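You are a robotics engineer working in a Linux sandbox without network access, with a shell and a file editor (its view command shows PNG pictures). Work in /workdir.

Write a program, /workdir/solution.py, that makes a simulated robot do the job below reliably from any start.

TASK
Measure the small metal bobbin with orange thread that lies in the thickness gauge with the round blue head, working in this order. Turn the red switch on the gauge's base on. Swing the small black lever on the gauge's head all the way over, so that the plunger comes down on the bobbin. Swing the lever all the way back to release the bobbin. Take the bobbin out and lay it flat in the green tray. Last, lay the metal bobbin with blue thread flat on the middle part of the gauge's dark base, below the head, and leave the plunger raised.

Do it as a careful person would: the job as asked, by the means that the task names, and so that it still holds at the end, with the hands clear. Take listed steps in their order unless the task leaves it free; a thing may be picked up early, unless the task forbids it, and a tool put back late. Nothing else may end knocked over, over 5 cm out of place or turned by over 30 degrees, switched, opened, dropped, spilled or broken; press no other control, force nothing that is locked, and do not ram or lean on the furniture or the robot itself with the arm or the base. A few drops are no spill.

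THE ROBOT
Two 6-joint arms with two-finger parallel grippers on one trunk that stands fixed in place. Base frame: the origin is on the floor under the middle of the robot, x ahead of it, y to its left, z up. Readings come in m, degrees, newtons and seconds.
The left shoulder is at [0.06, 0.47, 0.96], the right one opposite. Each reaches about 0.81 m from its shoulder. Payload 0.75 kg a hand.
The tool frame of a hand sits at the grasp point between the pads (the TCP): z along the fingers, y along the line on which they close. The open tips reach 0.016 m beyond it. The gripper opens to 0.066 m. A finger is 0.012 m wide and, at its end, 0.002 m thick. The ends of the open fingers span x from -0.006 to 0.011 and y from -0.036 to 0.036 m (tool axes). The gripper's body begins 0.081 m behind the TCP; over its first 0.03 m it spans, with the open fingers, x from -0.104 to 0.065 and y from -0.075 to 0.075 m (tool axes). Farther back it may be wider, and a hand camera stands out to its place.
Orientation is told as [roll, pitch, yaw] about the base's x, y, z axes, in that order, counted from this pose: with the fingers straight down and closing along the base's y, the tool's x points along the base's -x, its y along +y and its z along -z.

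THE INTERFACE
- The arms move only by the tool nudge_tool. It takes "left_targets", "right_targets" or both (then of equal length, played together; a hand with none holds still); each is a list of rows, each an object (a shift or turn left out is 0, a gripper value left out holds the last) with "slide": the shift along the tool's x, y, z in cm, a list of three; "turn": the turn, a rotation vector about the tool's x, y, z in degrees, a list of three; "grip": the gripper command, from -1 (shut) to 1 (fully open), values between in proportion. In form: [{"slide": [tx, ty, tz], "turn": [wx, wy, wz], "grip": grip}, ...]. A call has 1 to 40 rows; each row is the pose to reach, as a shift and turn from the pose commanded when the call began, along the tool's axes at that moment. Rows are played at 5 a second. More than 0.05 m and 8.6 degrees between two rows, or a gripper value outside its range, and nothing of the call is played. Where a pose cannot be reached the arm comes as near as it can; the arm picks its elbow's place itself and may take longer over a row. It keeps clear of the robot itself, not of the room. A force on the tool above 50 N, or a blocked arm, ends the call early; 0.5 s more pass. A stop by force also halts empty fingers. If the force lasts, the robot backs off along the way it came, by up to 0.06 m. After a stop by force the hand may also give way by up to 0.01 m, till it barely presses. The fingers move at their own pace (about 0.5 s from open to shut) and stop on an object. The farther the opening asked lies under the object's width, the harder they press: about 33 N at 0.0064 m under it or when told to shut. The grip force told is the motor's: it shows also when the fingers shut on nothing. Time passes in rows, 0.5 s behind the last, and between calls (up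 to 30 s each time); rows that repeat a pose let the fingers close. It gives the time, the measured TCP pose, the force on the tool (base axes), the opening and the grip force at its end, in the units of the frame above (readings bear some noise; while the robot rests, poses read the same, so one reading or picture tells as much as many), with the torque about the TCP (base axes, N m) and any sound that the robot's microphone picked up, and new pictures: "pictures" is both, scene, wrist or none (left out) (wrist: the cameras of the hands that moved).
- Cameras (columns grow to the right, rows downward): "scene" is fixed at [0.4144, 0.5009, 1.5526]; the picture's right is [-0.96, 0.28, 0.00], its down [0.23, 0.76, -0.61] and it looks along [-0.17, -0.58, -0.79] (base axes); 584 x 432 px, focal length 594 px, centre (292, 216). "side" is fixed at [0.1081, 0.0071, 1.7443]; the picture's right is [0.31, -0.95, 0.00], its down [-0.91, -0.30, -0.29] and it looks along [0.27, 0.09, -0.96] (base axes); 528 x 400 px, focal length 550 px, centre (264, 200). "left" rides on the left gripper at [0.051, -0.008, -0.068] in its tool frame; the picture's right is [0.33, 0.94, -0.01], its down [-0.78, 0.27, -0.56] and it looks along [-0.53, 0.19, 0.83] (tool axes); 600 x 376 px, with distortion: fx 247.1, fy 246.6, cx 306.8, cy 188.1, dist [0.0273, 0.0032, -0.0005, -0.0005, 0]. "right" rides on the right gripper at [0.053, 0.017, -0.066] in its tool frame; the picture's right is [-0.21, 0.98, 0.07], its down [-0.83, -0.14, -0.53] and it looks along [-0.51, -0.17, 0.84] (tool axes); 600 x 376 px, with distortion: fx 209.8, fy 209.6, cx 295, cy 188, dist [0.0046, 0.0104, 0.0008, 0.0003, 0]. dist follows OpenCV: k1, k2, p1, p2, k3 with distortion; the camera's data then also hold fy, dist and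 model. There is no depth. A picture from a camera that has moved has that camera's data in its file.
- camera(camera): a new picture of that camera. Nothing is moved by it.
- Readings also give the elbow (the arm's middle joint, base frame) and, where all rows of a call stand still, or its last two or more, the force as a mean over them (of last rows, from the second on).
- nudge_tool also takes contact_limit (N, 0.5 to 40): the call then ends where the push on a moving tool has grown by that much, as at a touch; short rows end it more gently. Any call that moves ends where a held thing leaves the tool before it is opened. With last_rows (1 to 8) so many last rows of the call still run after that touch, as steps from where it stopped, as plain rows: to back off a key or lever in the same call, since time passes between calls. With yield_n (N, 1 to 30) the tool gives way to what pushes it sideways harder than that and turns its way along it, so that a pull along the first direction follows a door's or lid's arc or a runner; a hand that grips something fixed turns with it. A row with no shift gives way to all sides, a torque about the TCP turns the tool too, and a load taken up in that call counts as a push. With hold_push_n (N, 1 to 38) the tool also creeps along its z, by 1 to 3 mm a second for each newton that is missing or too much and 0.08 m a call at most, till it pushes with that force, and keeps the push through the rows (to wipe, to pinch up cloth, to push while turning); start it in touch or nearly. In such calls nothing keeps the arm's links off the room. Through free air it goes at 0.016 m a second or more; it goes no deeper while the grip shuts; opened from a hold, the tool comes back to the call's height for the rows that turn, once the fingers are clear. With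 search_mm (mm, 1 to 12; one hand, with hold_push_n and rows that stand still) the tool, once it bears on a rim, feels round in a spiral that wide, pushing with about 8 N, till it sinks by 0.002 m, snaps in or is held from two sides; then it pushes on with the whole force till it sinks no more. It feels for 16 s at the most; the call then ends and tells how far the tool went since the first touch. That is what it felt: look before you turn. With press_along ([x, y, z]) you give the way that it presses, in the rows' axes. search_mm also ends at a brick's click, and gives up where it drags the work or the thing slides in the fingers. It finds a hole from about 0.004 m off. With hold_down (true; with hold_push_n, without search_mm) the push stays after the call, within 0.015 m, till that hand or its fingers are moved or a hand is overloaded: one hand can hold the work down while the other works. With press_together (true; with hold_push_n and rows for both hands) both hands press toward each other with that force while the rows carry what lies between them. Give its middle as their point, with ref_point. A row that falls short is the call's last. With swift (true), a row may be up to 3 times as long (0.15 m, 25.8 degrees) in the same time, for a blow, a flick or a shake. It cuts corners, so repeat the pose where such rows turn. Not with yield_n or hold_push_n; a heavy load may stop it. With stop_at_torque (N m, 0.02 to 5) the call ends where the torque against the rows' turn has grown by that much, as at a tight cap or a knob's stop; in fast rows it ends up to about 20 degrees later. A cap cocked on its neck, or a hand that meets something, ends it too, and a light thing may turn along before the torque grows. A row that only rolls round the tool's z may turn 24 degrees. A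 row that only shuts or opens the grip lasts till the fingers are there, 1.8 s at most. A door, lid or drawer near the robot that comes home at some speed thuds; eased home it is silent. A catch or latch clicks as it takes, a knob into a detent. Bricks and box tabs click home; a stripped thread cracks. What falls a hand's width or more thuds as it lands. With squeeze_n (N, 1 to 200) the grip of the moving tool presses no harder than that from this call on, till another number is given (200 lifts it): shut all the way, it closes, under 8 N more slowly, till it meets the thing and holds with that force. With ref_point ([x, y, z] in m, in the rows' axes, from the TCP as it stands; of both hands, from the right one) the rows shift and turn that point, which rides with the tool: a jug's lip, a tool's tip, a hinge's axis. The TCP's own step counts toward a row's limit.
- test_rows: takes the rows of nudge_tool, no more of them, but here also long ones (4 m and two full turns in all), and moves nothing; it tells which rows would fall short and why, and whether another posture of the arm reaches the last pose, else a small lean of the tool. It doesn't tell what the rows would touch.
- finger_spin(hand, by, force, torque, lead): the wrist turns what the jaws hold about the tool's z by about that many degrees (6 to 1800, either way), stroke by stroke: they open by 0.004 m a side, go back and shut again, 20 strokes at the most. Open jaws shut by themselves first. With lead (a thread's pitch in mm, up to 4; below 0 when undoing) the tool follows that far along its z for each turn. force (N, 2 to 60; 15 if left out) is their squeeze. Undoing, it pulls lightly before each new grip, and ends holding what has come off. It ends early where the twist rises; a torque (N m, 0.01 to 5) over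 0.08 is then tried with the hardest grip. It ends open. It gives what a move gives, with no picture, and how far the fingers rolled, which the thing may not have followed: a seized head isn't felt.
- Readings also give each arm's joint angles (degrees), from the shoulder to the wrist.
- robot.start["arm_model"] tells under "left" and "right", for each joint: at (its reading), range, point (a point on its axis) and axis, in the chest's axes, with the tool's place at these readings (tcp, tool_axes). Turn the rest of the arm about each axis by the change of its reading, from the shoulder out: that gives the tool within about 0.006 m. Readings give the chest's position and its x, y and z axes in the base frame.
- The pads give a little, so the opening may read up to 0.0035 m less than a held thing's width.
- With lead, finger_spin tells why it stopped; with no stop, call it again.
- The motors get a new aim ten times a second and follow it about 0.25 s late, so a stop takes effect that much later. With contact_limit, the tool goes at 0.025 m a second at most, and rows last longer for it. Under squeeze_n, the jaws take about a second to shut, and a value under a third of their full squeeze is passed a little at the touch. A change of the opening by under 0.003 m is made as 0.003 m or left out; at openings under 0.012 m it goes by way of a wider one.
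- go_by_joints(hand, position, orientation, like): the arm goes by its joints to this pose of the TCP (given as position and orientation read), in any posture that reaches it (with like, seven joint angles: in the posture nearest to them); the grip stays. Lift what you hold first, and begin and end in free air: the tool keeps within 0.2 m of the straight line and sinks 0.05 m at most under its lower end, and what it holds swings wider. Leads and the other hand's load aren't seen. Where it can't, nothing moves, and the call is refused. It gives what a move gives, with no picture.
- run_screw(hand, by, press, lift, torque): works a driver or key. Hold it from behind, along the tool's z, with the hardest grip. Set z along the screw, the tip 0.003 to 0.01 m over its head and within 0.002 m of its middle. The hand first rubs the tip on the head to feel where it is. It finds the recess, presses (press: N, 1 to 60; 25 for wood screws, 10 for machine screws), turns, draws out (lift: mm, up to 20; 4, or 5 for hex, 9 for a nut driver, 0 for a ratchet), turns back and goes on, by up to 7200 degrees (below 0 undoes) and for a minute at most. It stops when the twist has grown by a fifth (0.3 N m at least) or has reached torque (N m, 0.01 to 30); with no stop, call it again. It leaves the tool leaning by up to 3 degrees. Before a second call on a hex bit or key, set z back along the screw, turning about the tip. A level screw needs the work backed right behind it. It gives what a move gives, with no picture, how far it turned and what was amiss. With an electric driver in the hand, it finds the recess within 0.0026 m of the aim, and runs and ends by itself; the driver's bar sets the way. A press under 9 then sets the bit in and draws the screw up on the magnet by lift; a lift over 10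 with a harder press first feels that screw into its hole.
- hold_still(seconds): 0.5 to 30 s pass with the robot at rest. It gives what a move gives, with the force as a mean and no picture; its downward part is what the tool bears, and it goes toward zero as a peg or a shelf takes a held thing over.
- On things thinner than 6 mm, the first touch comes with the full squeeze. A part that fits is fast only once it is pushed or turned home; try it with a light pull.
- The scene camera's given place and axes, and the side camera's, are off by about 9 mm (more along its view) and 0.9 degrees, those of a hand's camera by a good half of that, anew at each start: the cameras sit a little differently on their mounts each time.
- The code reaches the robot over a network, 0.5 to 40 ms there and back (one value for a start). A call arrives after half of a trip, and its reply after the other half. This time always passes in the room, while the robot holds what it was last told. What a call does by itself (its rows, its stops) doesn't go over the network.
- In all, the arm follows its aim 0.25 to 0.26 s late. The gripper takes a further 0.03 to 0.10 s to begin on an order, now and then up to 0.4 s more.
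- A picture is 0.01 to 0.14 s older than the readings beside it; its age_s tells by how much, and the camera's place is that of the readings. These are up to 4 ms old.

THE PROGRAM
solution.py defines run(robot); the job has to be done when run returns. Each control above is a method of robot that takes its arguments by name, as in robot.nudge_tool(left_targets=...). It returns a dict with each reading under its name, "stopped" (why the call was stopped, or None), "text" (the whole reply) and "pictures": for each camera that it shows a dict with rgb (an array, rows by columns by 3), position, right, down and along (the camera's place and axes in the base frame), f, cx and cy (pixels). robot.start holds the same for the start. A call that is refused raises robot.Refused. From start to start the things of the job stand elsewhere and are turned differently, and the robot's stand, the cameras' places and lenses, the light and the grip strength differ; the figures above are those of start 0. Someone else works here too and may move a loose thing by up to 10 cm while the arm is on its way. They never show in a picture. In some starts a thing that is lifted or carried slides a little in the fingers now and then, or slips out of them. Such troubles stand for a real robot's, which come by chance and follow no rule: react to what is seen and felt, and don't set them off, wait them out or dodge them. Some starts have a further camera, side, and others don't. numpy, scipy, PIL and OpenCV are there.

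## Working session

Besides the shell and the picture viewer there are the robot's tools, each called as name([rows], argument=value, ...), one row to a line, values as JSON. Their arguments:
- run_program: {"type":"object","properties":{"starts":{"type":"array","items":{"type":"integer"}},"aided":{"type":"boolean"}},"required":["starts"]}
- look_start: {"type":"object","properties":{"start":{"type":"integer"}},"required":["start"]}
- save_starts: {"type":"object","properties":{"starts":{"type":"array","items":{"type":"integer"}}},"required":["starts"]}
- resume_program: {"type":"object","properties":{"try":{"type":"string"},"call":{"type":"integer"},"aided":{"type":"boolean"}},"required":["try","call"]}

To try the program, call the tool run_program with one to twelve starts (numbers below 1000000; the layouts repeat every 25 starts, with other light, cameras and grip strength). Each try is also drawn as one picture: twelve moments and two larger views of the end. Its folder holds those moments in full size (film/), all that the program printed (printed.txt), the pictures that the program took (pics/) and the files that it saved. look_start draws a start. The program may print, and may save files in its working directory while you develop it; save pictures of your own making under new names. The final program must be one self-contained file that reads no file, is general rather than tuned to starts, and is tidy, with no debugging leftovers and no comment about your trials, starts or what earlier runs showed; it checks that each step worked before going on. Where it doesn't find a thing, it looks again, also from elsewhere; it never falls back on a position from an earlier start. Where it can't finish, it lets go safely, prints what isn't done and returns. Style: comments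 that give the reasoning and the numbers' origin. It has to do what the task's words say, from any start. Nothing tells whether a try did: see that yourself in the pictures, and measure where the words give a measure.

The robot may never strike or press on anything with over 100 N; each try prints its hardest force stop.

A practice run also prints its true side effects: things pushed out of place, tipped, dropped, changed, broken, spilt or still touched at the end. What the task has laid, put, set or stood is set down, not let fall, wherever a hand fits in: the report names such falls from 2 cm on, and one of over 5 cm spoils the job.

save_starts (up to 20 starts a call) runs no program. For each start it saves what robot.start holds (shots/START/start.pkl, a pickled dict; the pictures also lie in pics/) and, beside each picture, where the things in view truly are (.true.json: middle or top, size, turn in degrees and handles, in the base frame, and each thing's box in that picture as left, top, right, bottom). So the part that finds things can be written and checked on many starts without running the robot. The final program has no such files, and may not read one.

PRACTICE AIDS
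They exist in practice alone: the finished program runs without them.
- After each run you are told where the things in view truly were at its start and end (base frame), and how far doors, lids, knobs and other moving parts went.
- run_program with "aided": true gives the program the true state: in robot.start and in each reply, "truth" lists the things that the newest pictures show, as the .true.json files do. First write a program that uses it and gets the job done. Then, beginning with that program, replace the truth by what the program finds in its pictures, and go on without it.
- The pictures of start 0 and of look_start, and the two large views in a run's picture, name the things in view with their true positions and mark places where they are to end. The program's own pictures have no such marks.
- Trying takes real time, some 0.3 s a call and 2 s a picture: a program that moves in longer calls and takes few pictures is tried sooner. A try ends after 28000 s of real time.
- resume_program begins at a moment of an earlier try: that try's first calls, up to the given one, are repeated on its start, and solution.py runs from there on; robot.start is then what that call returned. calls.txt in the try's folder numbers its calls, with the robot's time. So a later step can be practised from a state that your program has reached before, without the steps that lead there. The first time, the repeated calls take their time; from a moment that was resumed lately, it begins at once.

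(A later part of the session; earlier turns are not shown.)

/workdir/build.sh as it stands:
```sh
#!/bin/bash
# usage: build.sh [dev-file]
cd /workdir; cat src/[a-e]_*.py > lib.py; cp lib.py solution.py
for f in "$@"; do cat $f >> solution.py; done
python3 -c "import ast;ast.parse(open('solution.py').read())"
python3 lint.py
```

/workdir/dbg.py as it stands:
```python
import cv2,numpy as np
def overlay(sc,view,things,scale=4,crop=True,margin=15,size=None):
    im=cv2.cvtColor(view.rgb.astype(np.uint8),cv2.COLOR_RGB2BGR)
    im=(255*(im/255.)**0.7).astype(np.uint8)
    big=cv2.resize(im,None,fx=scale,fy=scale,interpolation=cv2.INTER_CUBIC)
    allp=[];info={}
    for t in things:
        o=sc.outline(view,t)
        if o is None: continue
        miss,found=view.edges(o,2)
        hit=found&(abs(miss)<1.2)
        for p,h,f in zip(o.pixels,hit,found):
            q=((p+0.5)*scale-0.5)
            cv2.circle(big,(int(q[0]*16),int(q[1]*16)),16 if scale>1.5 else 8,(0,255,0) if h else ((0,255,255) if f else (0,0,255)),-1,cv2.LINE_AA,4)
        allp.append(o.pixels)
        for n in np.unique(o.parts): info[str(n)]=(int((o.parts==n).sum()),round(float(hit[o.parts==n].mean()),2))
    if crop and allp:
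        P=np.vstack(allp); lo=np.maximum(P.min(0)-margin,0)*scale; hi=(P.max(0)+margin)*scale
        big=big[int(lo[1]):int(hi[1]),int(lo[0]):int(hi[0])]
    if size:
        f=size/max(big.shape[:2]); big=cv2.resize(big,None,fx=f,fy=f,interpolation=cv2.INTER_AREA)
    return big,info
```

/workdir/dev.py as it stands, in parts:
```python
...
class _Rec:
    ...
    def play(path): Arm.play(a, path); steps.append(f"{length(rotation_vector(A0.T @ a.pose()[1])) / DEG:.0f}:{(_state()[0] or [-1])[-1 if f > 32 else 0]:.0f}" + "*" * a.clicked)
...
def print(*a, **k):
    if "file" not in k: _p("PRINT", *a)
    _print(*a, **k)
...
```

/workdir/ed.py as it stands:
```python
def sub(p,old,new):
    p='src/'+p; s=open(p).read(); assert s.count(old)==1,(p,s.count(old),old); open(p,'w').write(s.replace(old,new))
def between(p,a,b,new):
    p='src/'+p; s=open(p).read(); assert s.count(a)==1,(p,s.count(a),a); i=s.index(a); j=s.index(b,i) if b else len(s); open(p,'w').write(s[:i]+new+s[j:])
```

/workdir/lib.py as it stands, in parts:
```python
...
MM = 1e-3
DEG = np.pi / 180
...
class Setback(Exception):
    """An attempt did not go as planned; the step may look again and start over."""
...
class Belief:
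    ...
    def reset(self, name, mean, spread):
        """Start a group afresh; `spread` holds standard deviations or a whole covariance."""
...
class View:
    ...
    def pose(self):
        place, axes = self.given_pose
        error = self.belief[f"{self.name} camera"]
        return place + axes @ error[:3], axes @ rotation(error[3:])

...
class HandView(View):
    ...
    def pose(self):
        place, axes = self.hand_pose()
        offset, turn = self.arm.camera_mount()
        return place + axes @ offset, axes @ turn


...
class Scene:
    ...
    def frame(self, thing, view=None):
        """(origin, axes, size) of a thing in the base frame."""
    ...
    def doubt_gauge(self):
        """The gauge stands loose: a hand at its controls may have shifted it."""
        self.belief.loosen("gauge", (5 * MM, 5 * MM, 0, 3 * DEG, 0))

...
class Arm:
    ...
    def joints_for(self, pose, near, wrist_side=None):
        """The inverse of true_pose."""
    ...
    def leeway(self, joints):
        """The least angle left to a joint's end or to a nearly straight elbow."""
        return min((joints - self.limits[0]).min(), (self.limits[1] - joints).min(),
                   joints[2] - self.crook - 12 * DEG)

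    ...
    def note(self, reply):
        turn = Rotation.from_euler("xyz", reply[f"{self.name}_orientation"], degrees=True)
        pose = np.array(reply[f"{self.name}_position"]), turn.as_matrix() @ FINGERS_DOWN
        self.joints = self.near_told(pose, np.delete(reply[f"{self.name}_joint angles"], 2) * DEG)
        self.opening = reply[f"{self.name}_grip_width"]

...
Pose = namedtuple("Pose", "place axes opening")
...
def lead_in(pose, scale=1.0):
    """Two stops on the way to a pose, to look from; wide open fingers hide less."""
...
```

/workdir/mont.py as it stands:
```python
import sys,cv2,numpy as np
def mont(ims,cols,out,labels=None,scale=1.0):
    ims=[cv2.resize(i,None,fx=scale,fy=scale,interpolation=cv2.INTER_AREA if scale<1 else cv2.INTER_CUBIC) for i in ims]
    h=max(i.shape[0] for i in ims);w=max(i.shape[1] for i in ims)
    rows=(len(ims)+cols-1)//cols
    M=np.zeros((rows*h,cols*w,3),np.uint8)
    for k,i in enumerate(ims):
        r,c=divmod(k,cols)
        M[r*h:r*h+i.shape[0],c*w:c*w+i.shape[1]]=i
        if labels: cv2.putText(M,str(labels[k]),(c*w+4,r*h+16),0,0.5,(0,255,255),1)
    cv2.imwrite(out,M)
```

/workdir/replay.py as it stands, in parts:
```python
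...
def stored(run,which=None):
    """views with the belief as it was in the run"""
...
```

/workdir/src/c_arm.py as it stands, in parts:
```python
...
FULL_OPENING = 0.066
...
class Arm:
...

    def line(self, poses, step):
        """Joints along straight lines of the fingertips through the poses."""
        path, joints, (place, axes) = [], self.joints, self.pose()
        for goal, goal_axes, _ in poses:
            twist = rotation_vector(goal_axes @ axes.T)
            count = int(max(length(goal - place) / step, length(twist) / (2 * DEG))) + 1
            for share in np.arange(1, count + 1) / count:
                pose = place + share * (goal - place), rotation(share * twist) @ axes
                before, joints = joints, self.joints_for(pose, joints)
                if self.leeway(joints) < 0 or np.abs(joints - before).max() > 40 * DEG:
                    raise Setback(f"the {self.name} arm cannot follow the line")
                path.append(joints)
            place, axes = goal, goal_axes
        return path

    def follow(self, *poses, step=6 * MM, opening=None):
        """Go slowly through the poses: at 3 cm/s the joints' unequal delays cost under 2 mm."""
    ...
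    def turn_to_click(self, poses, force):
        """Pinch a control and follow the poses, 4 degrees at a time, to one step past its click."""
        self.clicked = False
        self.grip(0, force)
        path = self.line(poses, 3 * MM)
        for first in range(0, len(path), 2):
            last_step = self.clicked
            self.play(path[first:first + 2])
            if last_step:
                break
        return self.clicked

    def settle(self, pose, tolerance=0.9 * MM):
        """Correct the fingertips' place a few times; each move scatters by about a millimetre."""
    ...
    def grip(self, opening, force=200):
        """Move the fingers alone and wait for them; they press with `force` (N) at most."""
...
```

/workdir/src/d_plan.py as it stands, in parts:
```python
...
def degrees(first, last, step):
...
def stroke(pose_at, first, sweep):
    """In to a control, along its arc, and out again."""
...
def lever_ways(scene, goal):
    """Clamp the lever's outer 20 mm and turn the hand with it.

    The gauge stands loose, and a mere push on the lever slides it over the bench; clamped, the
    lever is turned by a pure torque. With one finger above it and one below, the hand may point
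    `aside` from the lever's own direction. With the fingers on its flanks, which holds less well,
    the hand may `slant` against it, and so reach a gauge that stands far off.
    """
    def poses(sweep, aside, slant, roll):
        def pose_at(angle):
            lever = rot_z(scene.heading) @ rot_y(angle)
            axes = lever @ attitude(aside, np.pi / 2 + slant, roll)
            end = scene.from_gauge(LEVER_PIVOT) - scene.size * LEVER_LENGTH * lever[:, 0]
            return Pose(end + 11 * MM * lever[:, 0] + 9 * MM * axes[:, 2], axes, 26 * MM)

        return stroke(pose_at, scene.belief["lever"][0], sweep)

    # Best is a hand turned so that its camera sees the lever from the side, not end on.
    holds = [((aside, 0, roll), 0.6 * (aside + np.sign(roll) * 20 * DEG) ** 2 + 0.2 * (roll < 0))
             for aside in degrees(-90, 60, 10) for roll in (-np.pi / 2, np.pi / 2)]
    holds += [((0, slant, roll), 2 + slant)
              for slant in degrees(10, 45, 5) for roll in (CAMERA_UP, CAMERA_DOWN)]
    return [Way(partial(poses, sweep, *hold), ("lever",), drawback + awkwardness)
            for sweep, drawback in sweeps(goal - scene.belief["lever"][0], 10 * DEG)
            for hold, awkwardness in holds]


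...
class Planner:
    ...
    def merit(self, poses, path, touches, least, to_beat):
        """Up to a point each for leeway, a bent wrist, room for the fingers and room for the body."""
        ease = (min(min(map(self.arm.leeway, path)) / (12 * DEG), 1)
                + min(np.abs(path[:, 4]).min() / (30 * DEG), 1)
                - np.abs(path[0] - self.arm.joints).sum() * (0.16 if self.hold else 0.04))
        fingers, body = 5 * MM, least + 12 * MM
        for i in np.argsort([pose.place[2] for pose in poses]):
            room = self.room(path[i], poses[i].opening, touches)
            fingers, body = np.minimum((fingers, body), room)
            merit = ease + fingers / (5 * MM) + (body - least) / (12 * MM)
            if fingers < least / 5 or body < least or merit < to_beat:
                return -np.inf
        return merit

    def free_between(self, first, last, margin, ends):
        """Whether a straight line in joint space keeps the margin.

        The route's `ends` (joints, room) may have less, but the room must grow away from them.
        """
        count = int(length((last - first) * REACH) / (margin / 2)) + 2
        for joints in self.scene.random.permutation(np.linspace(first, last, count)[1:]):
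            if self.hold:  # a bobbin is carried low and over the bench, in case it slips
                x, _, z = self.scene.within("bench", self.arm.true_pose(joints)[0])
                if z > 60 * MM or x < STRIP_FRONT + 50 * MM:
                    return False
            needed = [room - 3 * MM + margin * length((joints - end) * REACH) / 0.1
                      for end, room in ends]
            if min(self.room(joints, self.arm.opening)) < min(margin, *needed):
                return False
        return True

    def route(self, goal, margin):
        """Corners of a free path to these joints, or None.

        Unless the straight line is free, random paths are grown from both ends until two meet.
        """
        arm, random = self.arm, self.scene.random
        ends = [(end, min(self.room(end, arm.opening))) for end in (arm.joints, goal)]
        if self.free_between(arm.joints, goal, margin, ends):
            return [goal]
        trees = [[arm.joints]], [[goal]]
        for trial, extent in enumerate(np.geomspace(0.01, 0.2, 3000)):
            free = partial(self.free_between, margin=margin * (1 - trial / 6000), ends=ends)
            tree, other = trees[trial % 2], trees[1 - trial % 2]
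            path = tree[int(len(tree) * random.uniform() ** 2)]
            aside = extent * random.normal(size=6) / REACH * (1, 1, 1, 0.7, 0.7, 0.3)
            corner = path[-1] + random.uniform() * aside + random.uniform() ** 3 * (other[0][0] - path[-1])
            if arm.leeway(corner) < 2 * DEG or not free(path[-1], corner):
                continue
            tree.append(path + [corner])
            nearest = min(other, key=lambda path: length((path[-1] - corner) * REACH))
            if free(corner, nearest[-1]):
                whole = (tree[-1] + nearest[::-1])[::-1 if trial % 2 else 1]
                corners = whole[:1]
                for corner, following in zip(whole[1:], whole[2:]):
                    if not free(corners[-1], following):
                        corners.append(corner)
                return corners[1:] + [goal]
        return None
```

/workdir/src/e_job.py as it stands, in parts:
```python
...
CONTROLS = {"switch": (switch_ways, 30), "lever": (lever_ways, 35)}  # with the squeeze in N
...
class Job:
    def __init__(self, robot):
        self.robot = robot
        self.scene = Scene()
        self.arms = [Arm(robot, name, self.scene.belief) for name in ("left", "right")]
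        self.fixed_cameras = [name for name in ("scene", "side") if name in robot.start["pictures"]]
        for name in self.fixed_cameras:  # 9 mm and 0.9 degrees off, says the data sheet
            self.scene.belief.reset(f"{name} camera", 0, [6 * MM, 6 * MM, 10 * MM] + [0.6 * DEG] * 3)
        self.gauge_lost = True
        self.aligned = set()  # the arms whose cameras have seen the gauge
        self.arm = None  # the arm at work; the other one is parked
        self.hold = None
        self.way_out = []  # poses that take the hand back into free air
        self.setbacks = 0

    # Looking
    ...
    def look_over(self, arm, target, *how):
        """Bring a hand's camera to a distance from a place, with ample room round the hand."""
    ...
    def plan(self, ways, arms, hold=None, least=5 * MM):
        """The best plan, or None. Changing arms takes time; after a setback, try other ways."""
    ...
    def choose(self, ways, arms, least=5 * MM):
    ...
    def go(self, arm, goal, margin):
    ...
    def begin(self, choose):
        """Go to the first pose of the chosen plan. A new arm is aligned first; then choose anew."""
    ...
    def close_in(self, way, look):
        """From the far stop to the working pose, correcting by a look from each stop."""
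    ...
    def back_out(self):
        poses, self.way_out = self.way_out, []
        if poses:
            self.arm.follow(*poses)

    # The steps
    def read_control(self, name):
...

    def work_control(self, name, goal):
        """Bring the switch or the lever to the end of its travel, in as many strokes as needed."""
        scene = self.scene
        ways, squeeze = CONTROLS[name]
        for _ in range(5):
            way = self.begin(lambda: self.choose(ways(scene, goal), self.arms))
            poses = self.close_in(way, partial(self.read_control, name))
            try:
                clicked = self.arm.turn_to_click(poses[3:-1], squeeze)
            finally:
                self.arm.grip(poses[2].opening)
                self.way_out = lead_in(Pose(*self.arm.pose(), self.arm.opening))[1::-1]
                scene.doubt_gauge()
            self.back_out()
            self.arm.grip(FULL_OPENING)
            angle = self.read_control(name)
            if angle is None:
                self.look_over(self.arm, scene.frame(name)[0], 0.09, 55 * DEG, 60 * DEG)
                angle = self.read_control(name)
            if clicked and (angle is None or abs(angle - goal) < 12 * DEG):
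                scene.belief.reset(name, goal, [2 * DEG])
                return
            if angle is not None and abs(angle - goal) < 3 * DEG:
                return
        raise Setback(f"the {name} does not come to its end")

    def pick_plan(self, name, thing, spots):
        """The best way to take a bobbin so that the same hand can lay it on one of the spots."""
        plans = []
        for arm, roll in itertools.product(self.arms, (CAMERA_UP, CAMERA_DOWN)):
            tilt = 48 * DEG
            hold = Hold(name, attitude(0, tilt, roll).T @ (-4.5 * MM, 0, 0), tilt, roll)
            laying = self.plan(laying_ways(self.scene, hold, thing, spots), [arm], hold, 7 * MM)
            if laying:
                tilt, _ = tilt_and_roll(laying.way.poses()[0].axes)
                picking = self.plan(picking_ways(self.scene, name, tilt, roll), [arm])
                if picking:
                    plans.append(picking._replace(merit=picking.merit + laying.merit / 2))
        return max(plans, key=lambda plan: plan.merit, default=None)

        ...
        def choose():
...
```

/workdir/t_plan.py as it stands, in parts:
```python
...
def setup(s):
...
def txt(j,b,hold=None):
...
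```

```bash
cd /workdir && cat runs/010_start5/dev.txt; cat replay.py; cat t_why.py; export OMP_NUM_THREADS=1; python3 t_plan.py '[5,1]' SL
```

```text
[2] find_gauge True [417.6  -9.4 868.6   3.2 105. ]
[2] find_tray True [ 441.7 -212.2  166.4]
[2] PRINT Starting the step over: no arm has reach and room for it.
[2] PRINT Starting the step over: no arm has reach and room for it.
[2] PRINT Starting the step over: no arm has reach and room for it.
[2] PRINT Starting the step over: no arm has reach and room for it.
[2] PRINT Starting the step over: no arm has reach and room for it.
[2] PRINT Starting the step over: no arm has reach and room for it.
[2] PRINT Not done: turn the switch on; swing the lever over; swing the lever back; lay the orange bobbin in the tray; lay the blue bobbin on the gauge
import sys,glob,pickle
from lib import *
from dbg import overlay
from mont import mont
np.set_printoptions(precision=2,suppress=True,linewidth=200)
class R: pass
def replay(run):
    """yields (index, job, view, reply) after each hand look"""
    d=glob.glob(f'runs/{run}')[0]; L=pickle.load(open(d+'/log.pkl','rb'))
    r=R(); r.start=L[0]; j=Job(r); j.find_things()
    for i,(name,kw,rep) in enumerate(L[1]):
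        if rep is None or isinstance(rep,str): continue
        for a in j.arms:
            if f'{a.name}_position' in rep: a.note(rep)
        for a in j.arms:
            if a.name in rep.get('pictures',{}):
                r.camera=lambda camera:rep; j.arm=a; j.scene.doubt_gauge()
                yield i+1,j,j.look(),rep
def stored(run,which=None):
    """views with the belief as it was in the run"""
    d=glob.glob(f'runs/{run}')[0]; L=pickle.load(open(d+'/log.pkl','rb'))
    r=R(); r.start=L[0]; j=Job(r)
    for i,(sv,loc,rests,name,q,op) in L[2].items():
        if which is not None and i not in which: continue
        j.scene.belief.restore(sv); j.scene.located=set(loc); j.scene.bench=j.scene.belief['gauge']; j.scene.rests_at=dict(rests); j.arm=a=j.arms[name=='right']; a.joints=q; a.opening=op
        rep=L[1][i-1][2]
        yield i,j,HandView(a,rep['pictures'][name]),rep
import sys; sys.path.insert(0,'/workdir')
from t_plan import *
def why(pl,q,opening,touches):
    a=pl.arm; place,axes=a.true_pose(q); wrist=place-(a.hand+TIP[2])*axes[:,2]; out=[]
    for nm,pts,off in (('fing',place+np.vstack([finger_skin(round(opening,3)),pl.load])@axes.T,0),('hand',place+HAND_SKIN@axes.T,0),('cam',place+pl.body[len(HAND_SKIN):]@axes.T,0),('fore',np.linspace(wrist,a.elbow(q),8),.045)):
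        d=(pl.solids.distances(pts)-off).min(1)+(nm=='fing')*np.isin(pl.solids.names,touches); out.append((round(d.min()*1000),nm,str(pl.solids.names[d.argmin()])))
    return out
if __name__=='__main__':
  for s in (4,29,13,38,19,7,0,25):
    j=setup(s); sc=j.scene; sc.belief.reset('switch',SWITCH_ON,[0])
    for a in j.arms:
        pl=Planner(sc,a); print(s,a.name,a.given_mount[0]*1000)
        if s in(4,13,19):
          for w in picking_ways(sc,'orange',50*DEG,CAMERA_UP):
            h,t=np.array(w.poses.args)/DEG
            if abs(h)<1 and 50<t<58:
                P=w.poses(); Q=[a.joints_for(p,a.joints,1) for p in P]; W=[why(pl,q,p.opening,w.touches) for q,p in zip(Q,P)]
                print('  ',round(t),Q[2]/DEG,[min((*x[k],i) for i,x in enumerate(W)) for k in range(4)])
5 r1.8[30,-78,52,180]r8/22l10 r3.1[10,-59,52,180]r12/22l9 r3.1[-20,-29,52,180]r12/22l9 r3.2[115,-14,52,180]r10/16l31 l3.9[-80,-20,0,90]r12/67l41 r3.6[-80,30,0,-90]r14/31l31 l3.8[80,-20,0,90]r12/67l32 r3.5[80,30,0,-90]r13/30l15 4
1 r2.8[105,-110,60,0]r11/27l23 r3.5[10,-67,52,180]r5/19l34 r3.6[115,-45,52,180]r12/16l39 r3.7[115,-30,52,180]r12/16l39 - r3.6[-80,20,0,-90]r14/37l36 l1.9[56,-70,0,90]r12/79l14 r3.5[80,20,0,-90]r14/38l38 2
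```

```bash
cd /workdir && python3 - <<'E'
from ed import *
sub('d_plan.py',"fingers, body = 5 * MM, least + 12 * MM","fingers, body = least, least + 12 * MM")
sub('d_plan.py',"merit = ease + fingers / (5 * MM) +","merit = ease + fingers / least +")
E
./build.sh dev.py
```

```text
unused [] long [755, 771, 1442, 1457, 1502, 1536, 1599, 1862, 1863]
```

run_program(starts=[5,2], aided=true)

```text
start 5: the program ran to its end; ended at 465 s after 235 calls; force stops 0; side effects: none; picture: runs/011_start5/film.png
truly, at the start (base frame, m): thickness gauge power switch middle [0.393, -0.049, 0.876], turned to 0.0 degrees (shut 0.0, open 90.0); thickness gauge lift lever middle [0.407, 0.041, 1.033], turned to 70.0 degrees (shut 0.0, open 70.0); bobbin middle [0.416, 0.003, 0.869], turned -176.0 degrees; green work tray top [0.442, -0.207, 0.837], turned -14.0 degrees; bobbin middle [0.299, 0.076, 0.837], turned 107.0 degrees; thickness gauge anvil top [0.416, 0.003, 0.864], turned -86.0 degrees; thread cone middle [0.589, 0.638, 0.901], turned -179.0 degrees; work tray middle [0.442, -0.207, 0.854], turned -14.0 degrees; bobbin middle [0.6, 0.481, 0.842], turned 115.0 degrees; bobbin middle [0.597, 0.523, 0.842], turned 84.0 degrees; bobbin middle [0.603, 0.439, 0.842], turned -121.0 degrees; bobbin tray middle [0.6, 0.481, 0.842], turned -84.0 degrees; snap stud middle [0.589, 0.336, 0.843], turned -176.0 degrees
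truly, at the end (base frame, m): thickness gauge power switch middle [0.389, -0.04, 0.876], turned to 90.0 degrees (shut 0.0, open 90.0); thickness gauge lift lever middle [0.422, 0.045, 1.033], turned to 70.0 degrees (shut 0.0, open 70.0); bobbin middle [0.444, -0.208, 0.842], turned 156.0 degrees; green work tray top [0.442, -0.207, 0.837], turned -14.0 degrees; bobbin middle [0.417, -0.001, 0.869], turned 97.0 degrees; thickness gauge anvil top [0.423, 0.006, 0.864], turned -99.0 degrees
truly, parts that move: thickness gauge power switch turns from 0 (shut) to 90 (open) degrees: 0 at the start, 0 to 90 on the way, 90 at the end; thickness gauge lift lever turns from 0 (shut) to 70 (open) degrees: 70 at the start, -0 to 70 on the way, 70 at the end; thickness gauge plunger slides from 0 (shut) to 22 (open) mm: 20.8 at the start, 9 to 20.8 on the way, 20.6 at the end; multimeter range dial turns from 0 (shut) to 120 (open) degrees: 0 at the start, 0 to 0 on the way, 0 at the end; snap press lever turns from 0 (shut) to 55 (open) degrees: -0 at the start, -0 to -0 on the way, -0 at the end; snap press ram slides from 0 (shut) to 32 (open) mm: -0 at the start, -0 to -0 on the way, -0 at the end; cooling fan rotor turns from 0 (shut) to 360 (open) degrees: 0 at the start, 0 to 0 on the way, 0 at the end
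Starting the step over: the right arm cannot follow the line.
Starting the step over: things do not stand where the move was planned for.
Done.

start 2: the program ran to its end; ended at 474 s after 213 calls; force stops 0; side effects: none; picture: runs/011_start2/film.png
truly, at the start (base frame, m): thickness gauge power switch middle [0.481, -0.042, 0.784], turned to 0.0 degrees (shut 0.0, open 90.0); thickness gauge lift lever middle [0.503, 0.037, 0.924], turned to 70.0 degrees (shut 0.0, open 70.0); bobbin middle [0.507, 0.002, 0.777], turned 177.0 degrees; green work tray top [0.47, -0.172, 0.748], turned -78.0 degrees; bobbin middle [0.428, 0.186, 0.749], turned 44.0 degrees; thickness gauge anvil top [0.507, 0.002, 0.773], turned -93.0 degrees; thickness gauge plunger middle [0.506, -0.005, 0.829], slid to 0.0186 (shut 0.0, open 0.02); thickness gauge middle [0.53, -0.006, 0.852], turned -93.0 degrees; work tray middle [0.47, -0.172, 0.763], turned -78.0 degrees
truly, at the end (base frame, m): thickness gauge power switch middle [0.479, -0.041, 0.784], turned to 90.0 degrees (shut 0.0, open 90.0); thickness gauge lift lever middle [0.503, 0.037, 0.924], turned to 70.0 degrees (shut 0.0, open 70.0); bobbin middle [0.471, -0.173, 0.753], turned 175.0 degrees; green work tray top [0.47, -0.172, 0.748], turned -78.0 degrees; bobbin middle [0.507, -0.006, 0.777], turned 35.0 degrees; thickness gauge anvil top [0.506, 0.002, 0.773], turned -95.0 degrees
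truly, parts that move: thickness gauge power switch turns from 0 (shut) to 90 (open) degrees: 0 at the start, 0 to 90 on the way, 90 at the end; thickness gauge lift lever turns from 0 (shut) to 70 (open) degrees: 70 at the start, -0 to 70 on the way, 70 at the end; thickness gauge plunger slides from 0 (shut) to 20 (open) mm: 18.6 at the start, 8 to 18.6 on the way, 18.4 at the end; multimeter range dial turns from 0 (shut) to 120 (open) degrees: 0 at the start, 0 to 0 on the way, 0 at the end; fuses drawer slides from 0 (shut) to 307 (open) mm: 0 at the start, 0 to 0 on the way, 0 at the end; snap press ram slides from 0 (shut) to 29 (open) mm: -0 at the start, -0 to -0 on the way, -0 at the end; snap press lever turns from 0 (shut) to 55 (open) degrees: -0 at the start, -0 to -0 on the way, -0 at the end; cooling fan rotor turns from 0 (shut) to 360 (open) degrees: -0 at the start, -0 to -0 on the way, -0 at the end
Done.
```

```bash
cd /workdir; grep -v "follow err\|swing \|  grip" runs/011_start5/dev.txt | cut -c1-200
```

```text
[2] find_gauge True [417.6  -9.4 868.6   3.2 105. ]
[2] find_tray True [ 441.7 -212.2  166.4]
[2] PLAN right viewing_ways 3.7 [ 0. 65.] q [ 89.  17.  82. -66.  82. -84.]
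[8] look ['g0.97', 't1.00'] tip [-146.    -4.   211.8] corr [-1.4 -4.3 -2.1] k 1.0502
[8] PLAN right viewing_ways 4.3 [ 0. 65.] q [ 82.  21.  86. -70.  72. -77.]
[10] look ['g0.98', 't0.98'] tip [-94.2  -0.5 165.8] corr [ 0.3 -1.4 -0.1] k 1.0501
[10] PLAN right switch_ways 2.3 [ 30. -70.  52. 180.] q [ 64.   7. 122. -86.  24. -75.]
[12] look ['g0.98', 't0.76'] tip [-74.4 -67.7  61.5] corr [-0.7 -0.3  0.2] k 1.0514
[12] switch 44.6 [45.0]
[14] look ['g0.94', 't0.69'] tip [-41.7 -49.4  34.4] corr [ 0.1 -0.4 -0.1] k 1.051
[14] switch 43.8 [45.0]
[38] TURN 4:4 8:8 12:12 15:15 19:19 23:24 27:27 31:31 35:35 39:39 43:43 47:47 50:51 54:55 58:58 62:62 66:66 70:70 ([70.1, 70.0], ([0.0, 0.0, 0.0], 0.0))
[42] look ['g0.83', 't0.80'] tip [-67.1  -4.   60.4] corr [2.1 0.8 0.2] k 1.0508
[42] switch -22.6 [-25.200000000000003]
[42] PLAN right switch_ways 3.6 [-22.6 -26.4  52.  180. ] q [ 77.  37.  74. -54.  82. -69.]
[44] look ['g0.85', 't0.82'] tip [-77.4 -17.4  59.7] corr [-0.6  0.4 -0.5] k 1.0506
[44] switch -21.6 [-25.200000000000003]
[46] look ['g0.92', 't0.85'] tip [-43.8 -32.   33.6] corr [-0.1 -0.2  0.3] k 1.0508
[46] switch -19.8 [-25.200000000000003]
[61] TEXT nudge_tool None ['heard: click']
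[62] TURN 3:71 7:74 10:78 14:81 17:85 21:88* 24:90* ([90.0, 70.0], ([-1.0, 1.0, 0.0], -1.0))
[63] PRINT Starting the step over: the right arm cannot follow the line.
[63] PLAN right switch_ways 3.6 [-19.8 -29.2  52.  180. ] q [ 77.  35.  78. -55.  79. -69.]
[66] look ['g0.87', 't0.80'] tip [-79.  -26.2  60.1] corr [-1.4 -5.1 -0. ] k 1.0508
[66] switch -44.3 [-45.0]
[66] PRINT Starting the step over: things do not stand where the move was planned for.
[66] PLAN right switch_ways 3.9 [ 16. -21.  36. 180.] q [  66.   15.   98.  -38.   47. -111.]
[68] look ['g1.00', 't0.87'] tip [-63.9 -50.4  76.3] corr [ 0.5 -0.6  0.6] k 1.0502
[68] switch -44.8 [-45.0]
[70] look ['g0.80', 't0.61'] tip [-37.8 -43.4  40.1] corr [-0.  -0.1  0.2] k 1.0505
[70] switch -46.8 [-45.0]
[82] TURN 3:90 6:90 10:90 13:90 16:90 20:90 ([90.0, 70.0], ([2.0, 4.0, 0.0], -4.0))
[86] look ['g0.93', 't0.92'] tip [-66.  -38.2  76.1] corr [ 2.5 -3.2 -0.6] k 1.0507
[86] switch -41.2 [-45.0]
[86] PLAN right switch_ways 4.1 [ 18.8 -15.8  52.  180. ] q [ 73.  14. 112. -73.  42. -74.]
[88] look ['g0.96', 't0.76'] tip [-78.1 -57.6  60.9] corr [-0.1 -0.2  0. ] k 1.0505
[88] switch -35.1 [-45.0]
[90] look ['g1.00', 't0.81'] tip [-44.8 -46.1  34.6] corr [-0.9  0.   0.2] k 1.0507
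[90] switch -43.3 [-45.0]
[99] TURN 3:90 7:90 11:90 15:90 ([90.0, 70.0], ([7.0, 2.0, 0.0], -13.0))
[103] look ['g1.00', 't0.89'] tip [-80.  -53.6  60.6] corr [  3.5 -11.2  -0.1] k 1.0507
[103] switch -43.6 [-45.0]
[103] PLAN right lever_ways 4.1 [-80.  30.   0. -90.] q [ 58.  24.  51.  -6.  71. -28.]
[105] look ['g0.92', 't0.00'] tip [-35.3  12.7 235.7] corr [-1.  -0.4 -0.8] k 1.0512
[105] lever 70.2 [70.0, -0.0] [0.0197]
[107] look ['g0.92', 't0.00'] tip [-20.2  36.3 200.6] corr [-0.  -0.3  0.1] k 1.0514
[107] lever 70.5 [70.0, -0.0] [0.0197]
[131] TEXT nudge_tool None ['heard: click']
[132] TURN 3:68 7:67 11:64 14:61 18:57 22:53 26:48 30:43 34:38 38:34 41:30 45:26 49:23 53:19 57:15 61:11 65:6 68:2* 72:-0* ([90.0, -0.0], ([7.0, 3.0, 0.0], -13.0))
[136] look ['g0.94', 't0.00'] tip [-98.6  11.7 142.3] corr [-0.3 -1.  -0.2] k 1.0511
[136] lever 0.2 [-0.0] [0.0092]
[136] PLAN right lever_ways 4.0 [ 80.  40.   0. -90.] q [  78.   21.  111. -125.   59.   53.]
[138] look ['g0.97', 't0.00'] tip [-90.5   3.6 144. ] corr [ 0.3 -0.  -0.3] k 1.051
[138] lever -0.1 [-0.0] [0.0092]
[140] look ['g0.88', 't0.00'] tip [-55.7  32.4 146.4] corr [ 0.3 -0.1  0.2] k 1.0509
[140] lever -0.1 [-0.0] [0.0092]
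[165] TEXT nudge_tool None ['heard: click']
[166] TURN 3:2 7:5 11:8 15:12 18:16 22:21 26:25 30:29 34:33 38:37 41:41 45:45 49:48 53:53 57:57 61:61 65:65 69:69* 72:70* ([90.0, 70.0], ([7.0, 3.0, 0.0], -13.0))
[170] look ['g0.89', 't0.00'] tip [-29.1   3.9 232. ] corr [ 0.2 -0.2  0.4] k 1.0508
[170] lever 70.6 [70.0, -0.0] [0.0207]
[170] PLAN right viewing_ways 4.1 [ 0. 65.] q [ 81.  41.  72. -69.  80. -69.]
[172] look ['g0.98', 't0.83'] tip [-79.7  -1.   75.4] corr [ 0.3 -0.2 -0.6] k 1.0508
[172] bobbin orange 0.2 (array([-0.6,  8.2,  4.6]), 'orange')
[172] PLAN right picking_ways 5.4 [ 0.  54.  57.3] q [ 76.  42.  68. -59.  75. -75.]
[174] look ['g0.97', 't0.80'] tip [-58.7   6.6  49.8] corr [-0.   0.   0.1] k 1.0508
[174] bobbin orange 0.025 (array([-0.7,  8.2,  4.6]), 'orange')
[176] look ['g0.95', 't0.53'] tip [-21.6   7.1  23.4] corr [0.4 0.1 0.1] k 1.0503
[176] bobbin orange 0.025 (array([-0.5,  8.3,  4.6]), 'orange')
[189] look ['g0.85', 't0.73'] tip [  46.  -191.    33.6] corr [0.6 0.1 0.6] k 1.0503
[191] look ['g0.85', 't0.61'] tip [  50.4 -190.2    5.1] corr [ 0.2 -0.2 -0.2] k 1.0497
[197] look ['g0.41', 't0.78'] tip [   5.  -178.2   38.8] corr [-0.1  0.  -0. ] k 1.0498
[197] bobbin orange 0.025 (array([  51.2, -190.5,  -21.4]), None)
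[201] PLAN right viewing_ways 3.9 [15. 65.] q [ 95.  43.  73. -70.  78. -66.]
[205] look ['g0.99', 't0.61'] tip [-202.6   34.6   56.4] corr [-0.4 -0.4 -0.5] k 1.0498
[205] bobbin blue 0.2 (array([-126.6,   55.9,  -25.4]), 'blue')
[205] PLAN right picking_ways 5.7 [ 0.  36.  57.3] q [ 84.  54.  38. -38.  90. -86.]
[207] look ['g0.00', 't0.00'] tip [-169.1   56.4   35.8] corr [-0.   0.1  0.3] k 1.0499
[207] bobbin blue 0.025 (array([-126.3,   56. ,  -25.4]), None)
[209] look ['g0.00', 't0.00'] tip [-141.6   56.9   -0.8] corr [-0.   0.   0.1] k 1.05
[209] bobbin blue 0.025 (array([-126. ,   56. ,  -25.4]), None)
[219] look ['g0.87', 't0.70'] tip [-60.1  12.2  33.1] corr [1.1 0.3 0.4] k 1.0497
[221] look ['g0.77', 't0.60'] tip [-27.6   6.3  13.6] corr [-0.4  0.1  0.3] k 1.05
[232] look ['g0.97', 't0.74'] tip [-59.2  11.6  53.1] corr [ 0.1 -0.1 -0.1] k 1.0502
[232] bobbin blue 0.025 (array([-3.4,  0.3,  4.6]), 'blue')
[235] PRINT Done.
```

View /workdir/runs/011_start5/film.png

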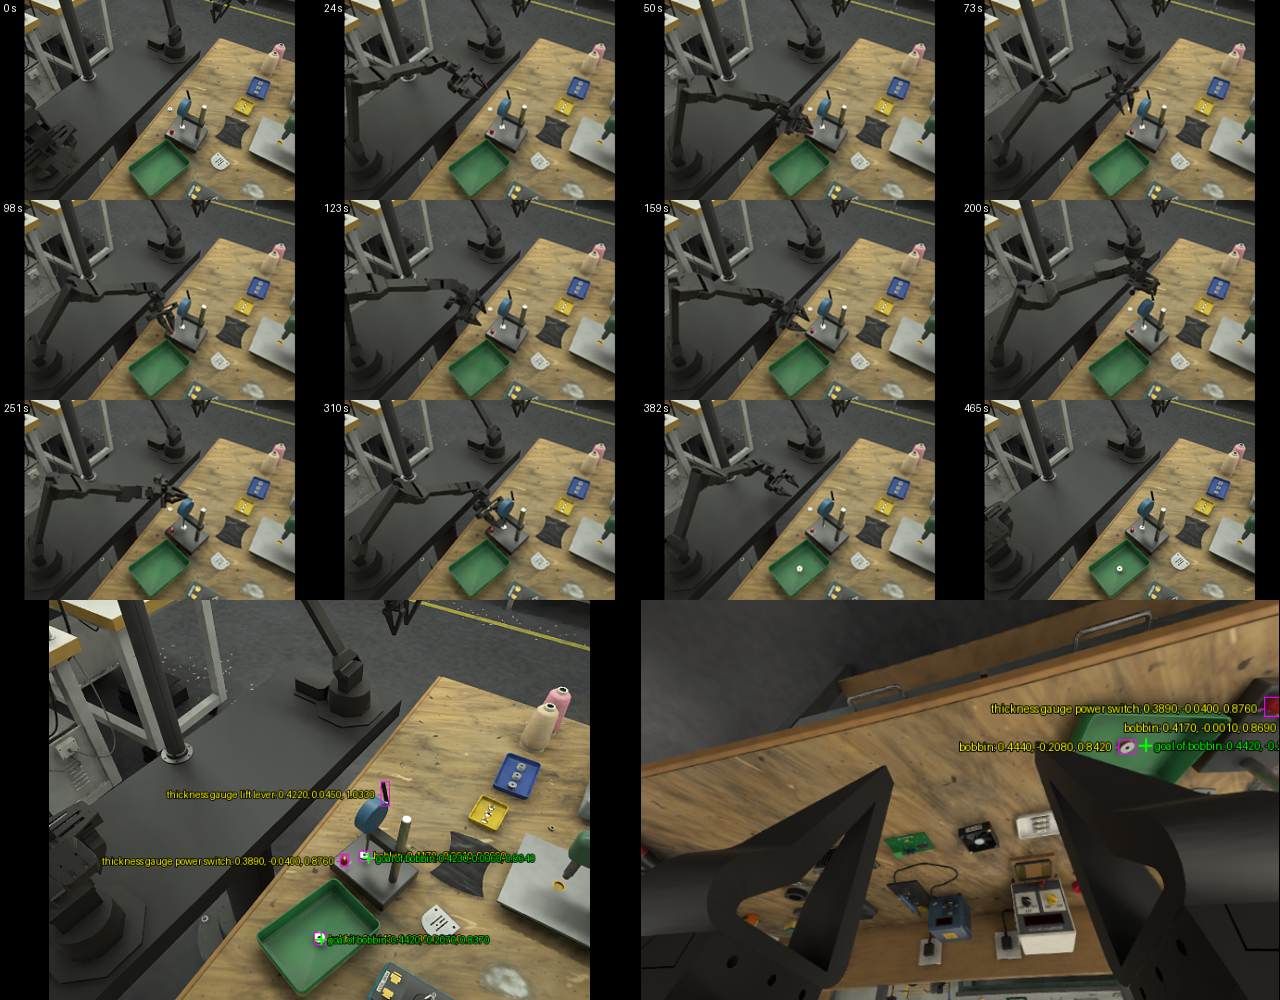

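```bash
cd /workdir && ls -l --time-style=full-iso runs/011_start5 runs/011_start2 | cut -c20-; grep -v "follow err\|swing \|  grip\|look" runs/011_start2/dev.txt | cut -c1-200; awk 'NR%25==1' runs/011_start2/calls.txt | cut -c1-120; python3 - <<'E'
import pickle,numpy as np
s=pickle.load(open('shots/5/start.pkl','rb')); print(s['arm_model']['right']['range'], s['arm_model']['left']['range'])
E
```

```text
agent     4598 1970-01-01 00:00:00.000000000 +0000 calls.txt
agent    10923 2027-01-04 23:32:23.285545853 +0000 dev.txt
agent     4096 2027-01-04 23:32:46.574135547 +0000 film
agent  1391060 1970-01-01 00:00:00.000000000 +0000 film.png
agent 28995052 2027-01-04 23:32:23.318134697 +0000 log.pkl
agent     4096 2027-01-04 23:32:05.220326470 +0000 pics
agent        6 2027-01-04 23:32:23.285545853 +0000 printed.txt
agent    94891 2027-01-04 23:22:08.264188882 +0000 solution.py



agent     5095 1970-01-01 00:00:00.000000000 +0000 calls.txt
agent    12143 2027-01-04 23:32:32.067349630 +0000 dev.txt
agent     4096 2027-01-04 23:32:46.270135535 +0000 film
agent  1461210 1970-01-01 00:00:00.000000000 +0000 film.png
agent 29804726 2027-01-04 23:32:32.086135017 +0000 log.pkl
agent     4096 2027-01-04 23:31:48.737340183 +0000 pics
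agent      144 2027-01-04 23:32:32.067349630 +0000 printed.txt
agent    94891 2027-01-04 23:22:07.988908748 +0000 solution.py
[2] find_gauge True [511.2   4.1 776.9  -2.8  93.9]
[2] find_tray True [ 472.6 -163.6  101.7]
[2] PLAN right viewing_ways 3.8 [ 0. 65.] q [ 78.  34.  74. -68.  74. -77.]
[9] PLAN right viewing_ways 4.3 [ 0. 65.] q [ 72.  38.  78. -71.  67. -70.]
[11] PLAN right switch_ways 1.4 [ 15. -38.  44. 180.] q [ 59.  32.  96. -60.  36. -85.]
[13] switch 44.9 [45.0]
[15] switch 41.0 [45.0]
[30] TURN 4:4 7:8 11:12 15:16 18:20 22:24 26:28 30:32 34:36 37:40 ([40.1, 70.0], ([0.0, 0.0, 0.0], 1.0))
[34] switch 4.1 [4.799999999999997]
[34] PLAN right switch_ways 2.3 [  4.1 -29.1  44.  180. ] q [ 62.  37.  87. -54.  47. -82.]
[36] switch 5.5 [4.799999999999997]
[38] switch 6.6 [4.799999999999997]
[55] TURN 4:44 8:48 11:52 16:56 19:60 23:64 27:68 29:70 ([69.5, 70.0], ([0.0, 0.0, 0.0], 1.0))
[59] switch -26.3 [-24.599999999999994]
[59] PLAN right switch_ways 3.5 [108.7 -38.7  52.  180. ] q [22. 49. 69. 59. 69. 71.]
[62] switch -28.5 [-24.599999999999994]
[64] switch -28.2 [-24.599999999999994]
[73] TEXT nudge_tool None ['heard: click']
[74] TURN 5:74 8:78 12:82 16:86 19:90* 23:90* ([90.0, 70.0], ([-1.0, -1.0, 0.0], -2.0))
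[78] switch -48.2 [-45.0]
[78] PLAN right lever_ways 3.8 [-80.  30.   0. -90.] q [ 47.  32.  59.   7.  55. -44.]
[81] lever 70.8 [70.0, -0.0] [0.018]
[83] lever 70.9 [70.0, -0.0] [0.018]
[105] TEXT nudge_tool None ['heard: click']
[106] TURN 4:67 8:64 11:60 15:56 19:52 23:48 26:44 30:41 34:37 38:33 42:29 45:26 49:22 53:18 57:14 60:11 64:7 68:3* 72:-0* ([90.0, -0.0], ([-1.0, 0.0, 0.0], -2.0))
[110] lever -0.0 [-0.0] [0.0082]
[110] PLAN right lever_ways 3.8 [ 72.  30.   0. -90.] q [  68.   40.  103. -130.   64.   64.]
[112] lever -0.2 [-0.0] [0.0082]
[114] lever -0.7 [-0.0] [0.0082]
[141] TEXT nudge_tool None ['heard: click']
[142] TURN 3:3 7:6 10:10 14:13 17:16 21:20 24:23 27:27 31:30 34:34 38:37 42:41 46:45 50:49 54:53 58:57 62:61 65:64 69:68* 72:70* ([90.0, 70.0], ([-1.0, 0.0, 0.0], -2.0))
[146] lever 71.0 [70.0, -0.0] [0.0185]
[146] PLAN right viewing_ways 4.1 [ 0. 65.] q [ 70.  49.  75. -74.  65. -62.]
[148] bobbin orange 0.2 (array([-0.1,  8.1,  4.6]), 'orange')
[148] PLAN right picking_ways 4.5 [ 0.  54.  57.3] q [ 66.  52.  68. -62.  59. -74.]
[150] bobbin orange 0.025 (array([0.1, 8. , 4.6]), 'orange')
[152] bobbin orange 0.025 (array([0.1, 8.1, 4.6]), 'orange')
[172] bobbin orange 0.025 (array([ -21.5, -181.6,  -21.4]), 'orange')
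[176] PLAN right viewing_ways 3.6 [45. 65.] q [  71.   49.   80. -106.   31.  -55.]
[179] bobbin blue 0.2 (array([-99.5, 196.2, -25.4]), 'blue')
[179] PLAN left viewing_ways 3.7 [ 0. 65.] q [ 77.  25.  90. -73.  64. -73.]
[185] PLAN left viewing_ways 4.3 [ 0. 65.] q [ 73.  34.  86. -80.  57. -71.]
[187] PLAN left picking_ways 5.8 [ 0.  52.  57.3] q [  64.   25.  132. -104.   41.  -31.]
[189] bobbin blue 0.025 (array([-101.1,  196.6,  -25.4]), 'blue')
[191] bobbin blue 0.025 (array([-100.9,  196.2,  -25.4]), 'blue')
[211] bobbin blue 0.025 (array([ 1.4, -0.9,  4.6]), 'blue')
[213] PRINT Done.
1 0.0 s camera
26 55.8 s nudge_tool
51 95.1 s nudge_tool
76 152.0 s nudge_tool
101 194.5 s nudge_tool
126 229.2 s nudge_tool
151 281.2 s nudge_tool
176 333.7 s camera
201 442.0 s nudge_tool
[[-175.0, 175.0], [-104.0, 70.0], [0.0, 0.0], [2.0, 178.0], [-175.0, 175.0], [-105.0, 126.0], [-175.0, 175.0]] [[-175.0, 175.0], [-104.0, 70.0], [0.0, 0.0], [2.0, 178.0], [-175.0, 175.0], [-105.0, 126.0], [-175.0, 175.0]]
```

```bash
cd /workdir && export OMP_NUM_THREADS=1 && python3 - <<'E'
from replay import *
L=pickle.load(open('runs/011_start5/log.pkl','rb'))
for i,j,v,rep in stored('011_start5',[46]):
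    a=j.arm; a.note(L[1][62][2]); print(a.joints/DEG,a.opening)
    for p in lead_in(Pose(*a.pose(),a.opening))[::-1]:
        q=a.joints_for(p,a.joints); print(q/DEG,a.leeway(q)/DEG)
    print(a.crook/DEG)
E
```

```text
[ 68.93  56.65  46.16 -49.56  98.71 -65.6 ] 0.0285
[ 68.93  56.65  46.16 -49.56  98.71 -65.6 ] 13.345817442275978
[ 71.22  58.9   37.91 -49.73 104.42 -68.59] 11.096824677527211
[ 74.51  69.64  10.99 -53.65 117.46 -79.48] -12.226053928065067
11.219040109078618
```

```bash
cd /workdir && export OMP_NUM_THREADS=1 && python3 - <<'E'
from ed import *
A='c_arm.py'; P='d_plan.py'; J='e_job.py'
sub(A,'''    def line(self, poses, step):
        """Joints along straight lines of the fingertips through the poses."""''','''    def line(self, poses, step, whole=True):
        """Joints along straight lines of the fingertips through the poses, or as far as they go."""''')
sub(A,'''                    raise Setback(f"the {self.name} arm cannot follow the line")
''','''                    if whole:
                        raise Setback(f"the {self.name} arm cannot follow the line")
                    return path
''')
sub(J,'''        if poses:
            self.arm.follow(*poses)
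''','''        if path := poses and self.arm.line(poses, 6 * MM, whole=False):
            self.arm.play(path)
''')
between(J,"    def work_control(","    def pick_plan(",'''    def stroke(self, name, goal):
        """Take hold of the switch or the lever and turn it toward the goal, up to its click."""
        scene = self.scene
        ways, squeeze = CONTROLS[name]
        way = self.begin(lambda: self.choose(ways(scene, goal), self.arms))
        poses = self.close_in(way, partial(self.read_control, name))
        try:
            self.arm.turn_to_click(poses[3:-1], squeeze)
        finally:
            if self.arm.clicked:
                self.clicked_into = name, goal
                scene.belief.reset(name, goal, [2 * DEG])
            scene.doubt_gauge()
            self.way_out = lead_in(Pose(*self.arm.pose(), poses[2].opening))[1::-1]
            self.arm.grip(poses[2].opening)
        self.back_out()
        self.arm.grip(FULL_OPENING)

    def work_control(self, name, goal):
        """Bring the switch or the lever to the end of its travel, in as many strokes as needed."""
        for _ in range(5):
            angle = None
            if self.clicked_into != (name, goal):
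                self.stroke(name, goal)
                angle = self.read_control(name)
            if angle is None:
                self.look_over(self.arm, self.scene.frame(name)[0], 0.09, 55 * DEG, 60 * DEG)
                angle = self.read_control(name)
            # A click comes 3 degrees before the end, which is finer than the pictures tell.
            if self.clicked_into == (name, goal):
                if angle is None or abs(angle - goal) < 15 * DEG:
                    return self.scene.belief.reset(name, goal, [2 * DEG])
            elif angle is not None and abs(angle - goal) < 2 * DEG:
                return None
            self.clicked_into = None
        raise Setback(f"the {name} does not come to its end")

''')
sub(J,"        self.setbacks = 0\n","        self.clicked_into = None  # the control and the end of its travel that clicked last\n        self.setbacks = 0\n")
sub(A,"                break\n        return self.clicked\n","                break\n")
sub(P,"for slant in degrees(10, 45, 5)","for slant in degrees(10, 90, 8)")
sub(P,"def free_between(self, first, last, margin, ends):","def free_between(self, first, last, margin, ceiling, ends):")
sub(P,"if z > 60 * MM or","if z > ceiling or")
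sub(P,"self.free_between(arm.joints, goal, margin, ends)","self.free_between(arm.joints, goal, margin, 0.06, ends)")
sub(P,"            free = partial(self.free_between, margin=margin * (1 - trial / 6000), ends=ends)\n",
"            free = partial(self.free_between, margin=margin * (1 - trial / 6000),\n                           ceiling=0.045 + 1.5 * extent, ends=ends)\n")
E
./build.sh dev.py; cat > t_lev.py <<'E'
from t_plan import *
for s in eval(sys.argv[1]):
    j=setup(s); sc=j.scene; print(s,sc.belief['gauge']*(1e3,1e3,1e3,1/DEG,100))
    for now,goal in ((70,0),(46,0),(30,0),(0,70),(40,70),(56,70),(64,70)):
        sc.belief.reset('lever',now*DEG,[0]); print('  ',now,goal,*[txt(j,j.plan(lever_ways(sc,goal*DEG),[a])) for a in j.arms])
E
python3 t_lev.py '[10,11,35,36]'
```

```text
unused [] long [755, 771, 1443, 1458, 1504, 1538, 1602, 1876, 1877]
10 [711. 477. 791.   6.  96.]
   70 0 l-1.4[-40,0,58,0]r3/29l14 -
   46 0 l3.7[-56,-30,0,90]r11/62l24 -
   30 0 l3.7[-40,-30,0,90]r10/62l24 -
   0 70 l2.7[64,-30,0,90]r10/66l20 -
   40 70 l2.7[24,-20,0,90]r12/67l19 -
   56 70 l1.2[16,0,10,0]r3/65l25 -
   64 70 l1.2[8,0,10,0]r3/66l25 -
11 [ 694. -504.  877.    6.  106.]
   70 0 - r-0.6[-24,0,10,0]r5/65l10
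   46 0 - r3.7[-56,-30,0,90]r13/66l39
   30 0 - r3.7[-40,-30,0,90]r12/71l39
   0 70 - r2.5[56,-30,0,90]r12/65l30
   40 70 - r2.4[24,-20,0,90]r14/69l7
   56 70 - r1.3[16,0,18,0]r5/65l27
   64 70 - r1.4[16,0,26,0]r6/63l24
35 [711. 477. 791.   6.  96.]
   70 0 l-1.4[-40,0,58,0]r3/29l14 -
   46 0 l3.7[-56,-30,0,90]r11/62l24 -
   30 0 l3.7[-40,-30,0,90]r10/62l24 -
   0 70 l2.7[64,-30,0,90]r10/66l20 -
   40 70 l2.7[24,-20,0,90]r12/67l23 -
   56 70 l1.2[16,0,10,0]r3/65l25 -
   64 70 l1.2[8,0,10,0]r3/66l25 -
36 [ 694. -504.  877.    6.  106.]
   70 0 - r-0.7[-24,0,10,0]r5/65l10
   46 0 - r3.7[-56,-30,0,90]r13/66l39
   30 0 - r3.7[-40,-30,0,90]r12/71l39
   0 70 - r2.5[56,-30,0,90]r12/65l30
   40 70 - r2.4[24,-20,0,90]r14/69l7
   56 70 - r1.3[16,0,18,0]r5/65l27
   64 70 - r1.4[16,0,26,0]r6/63l24
```

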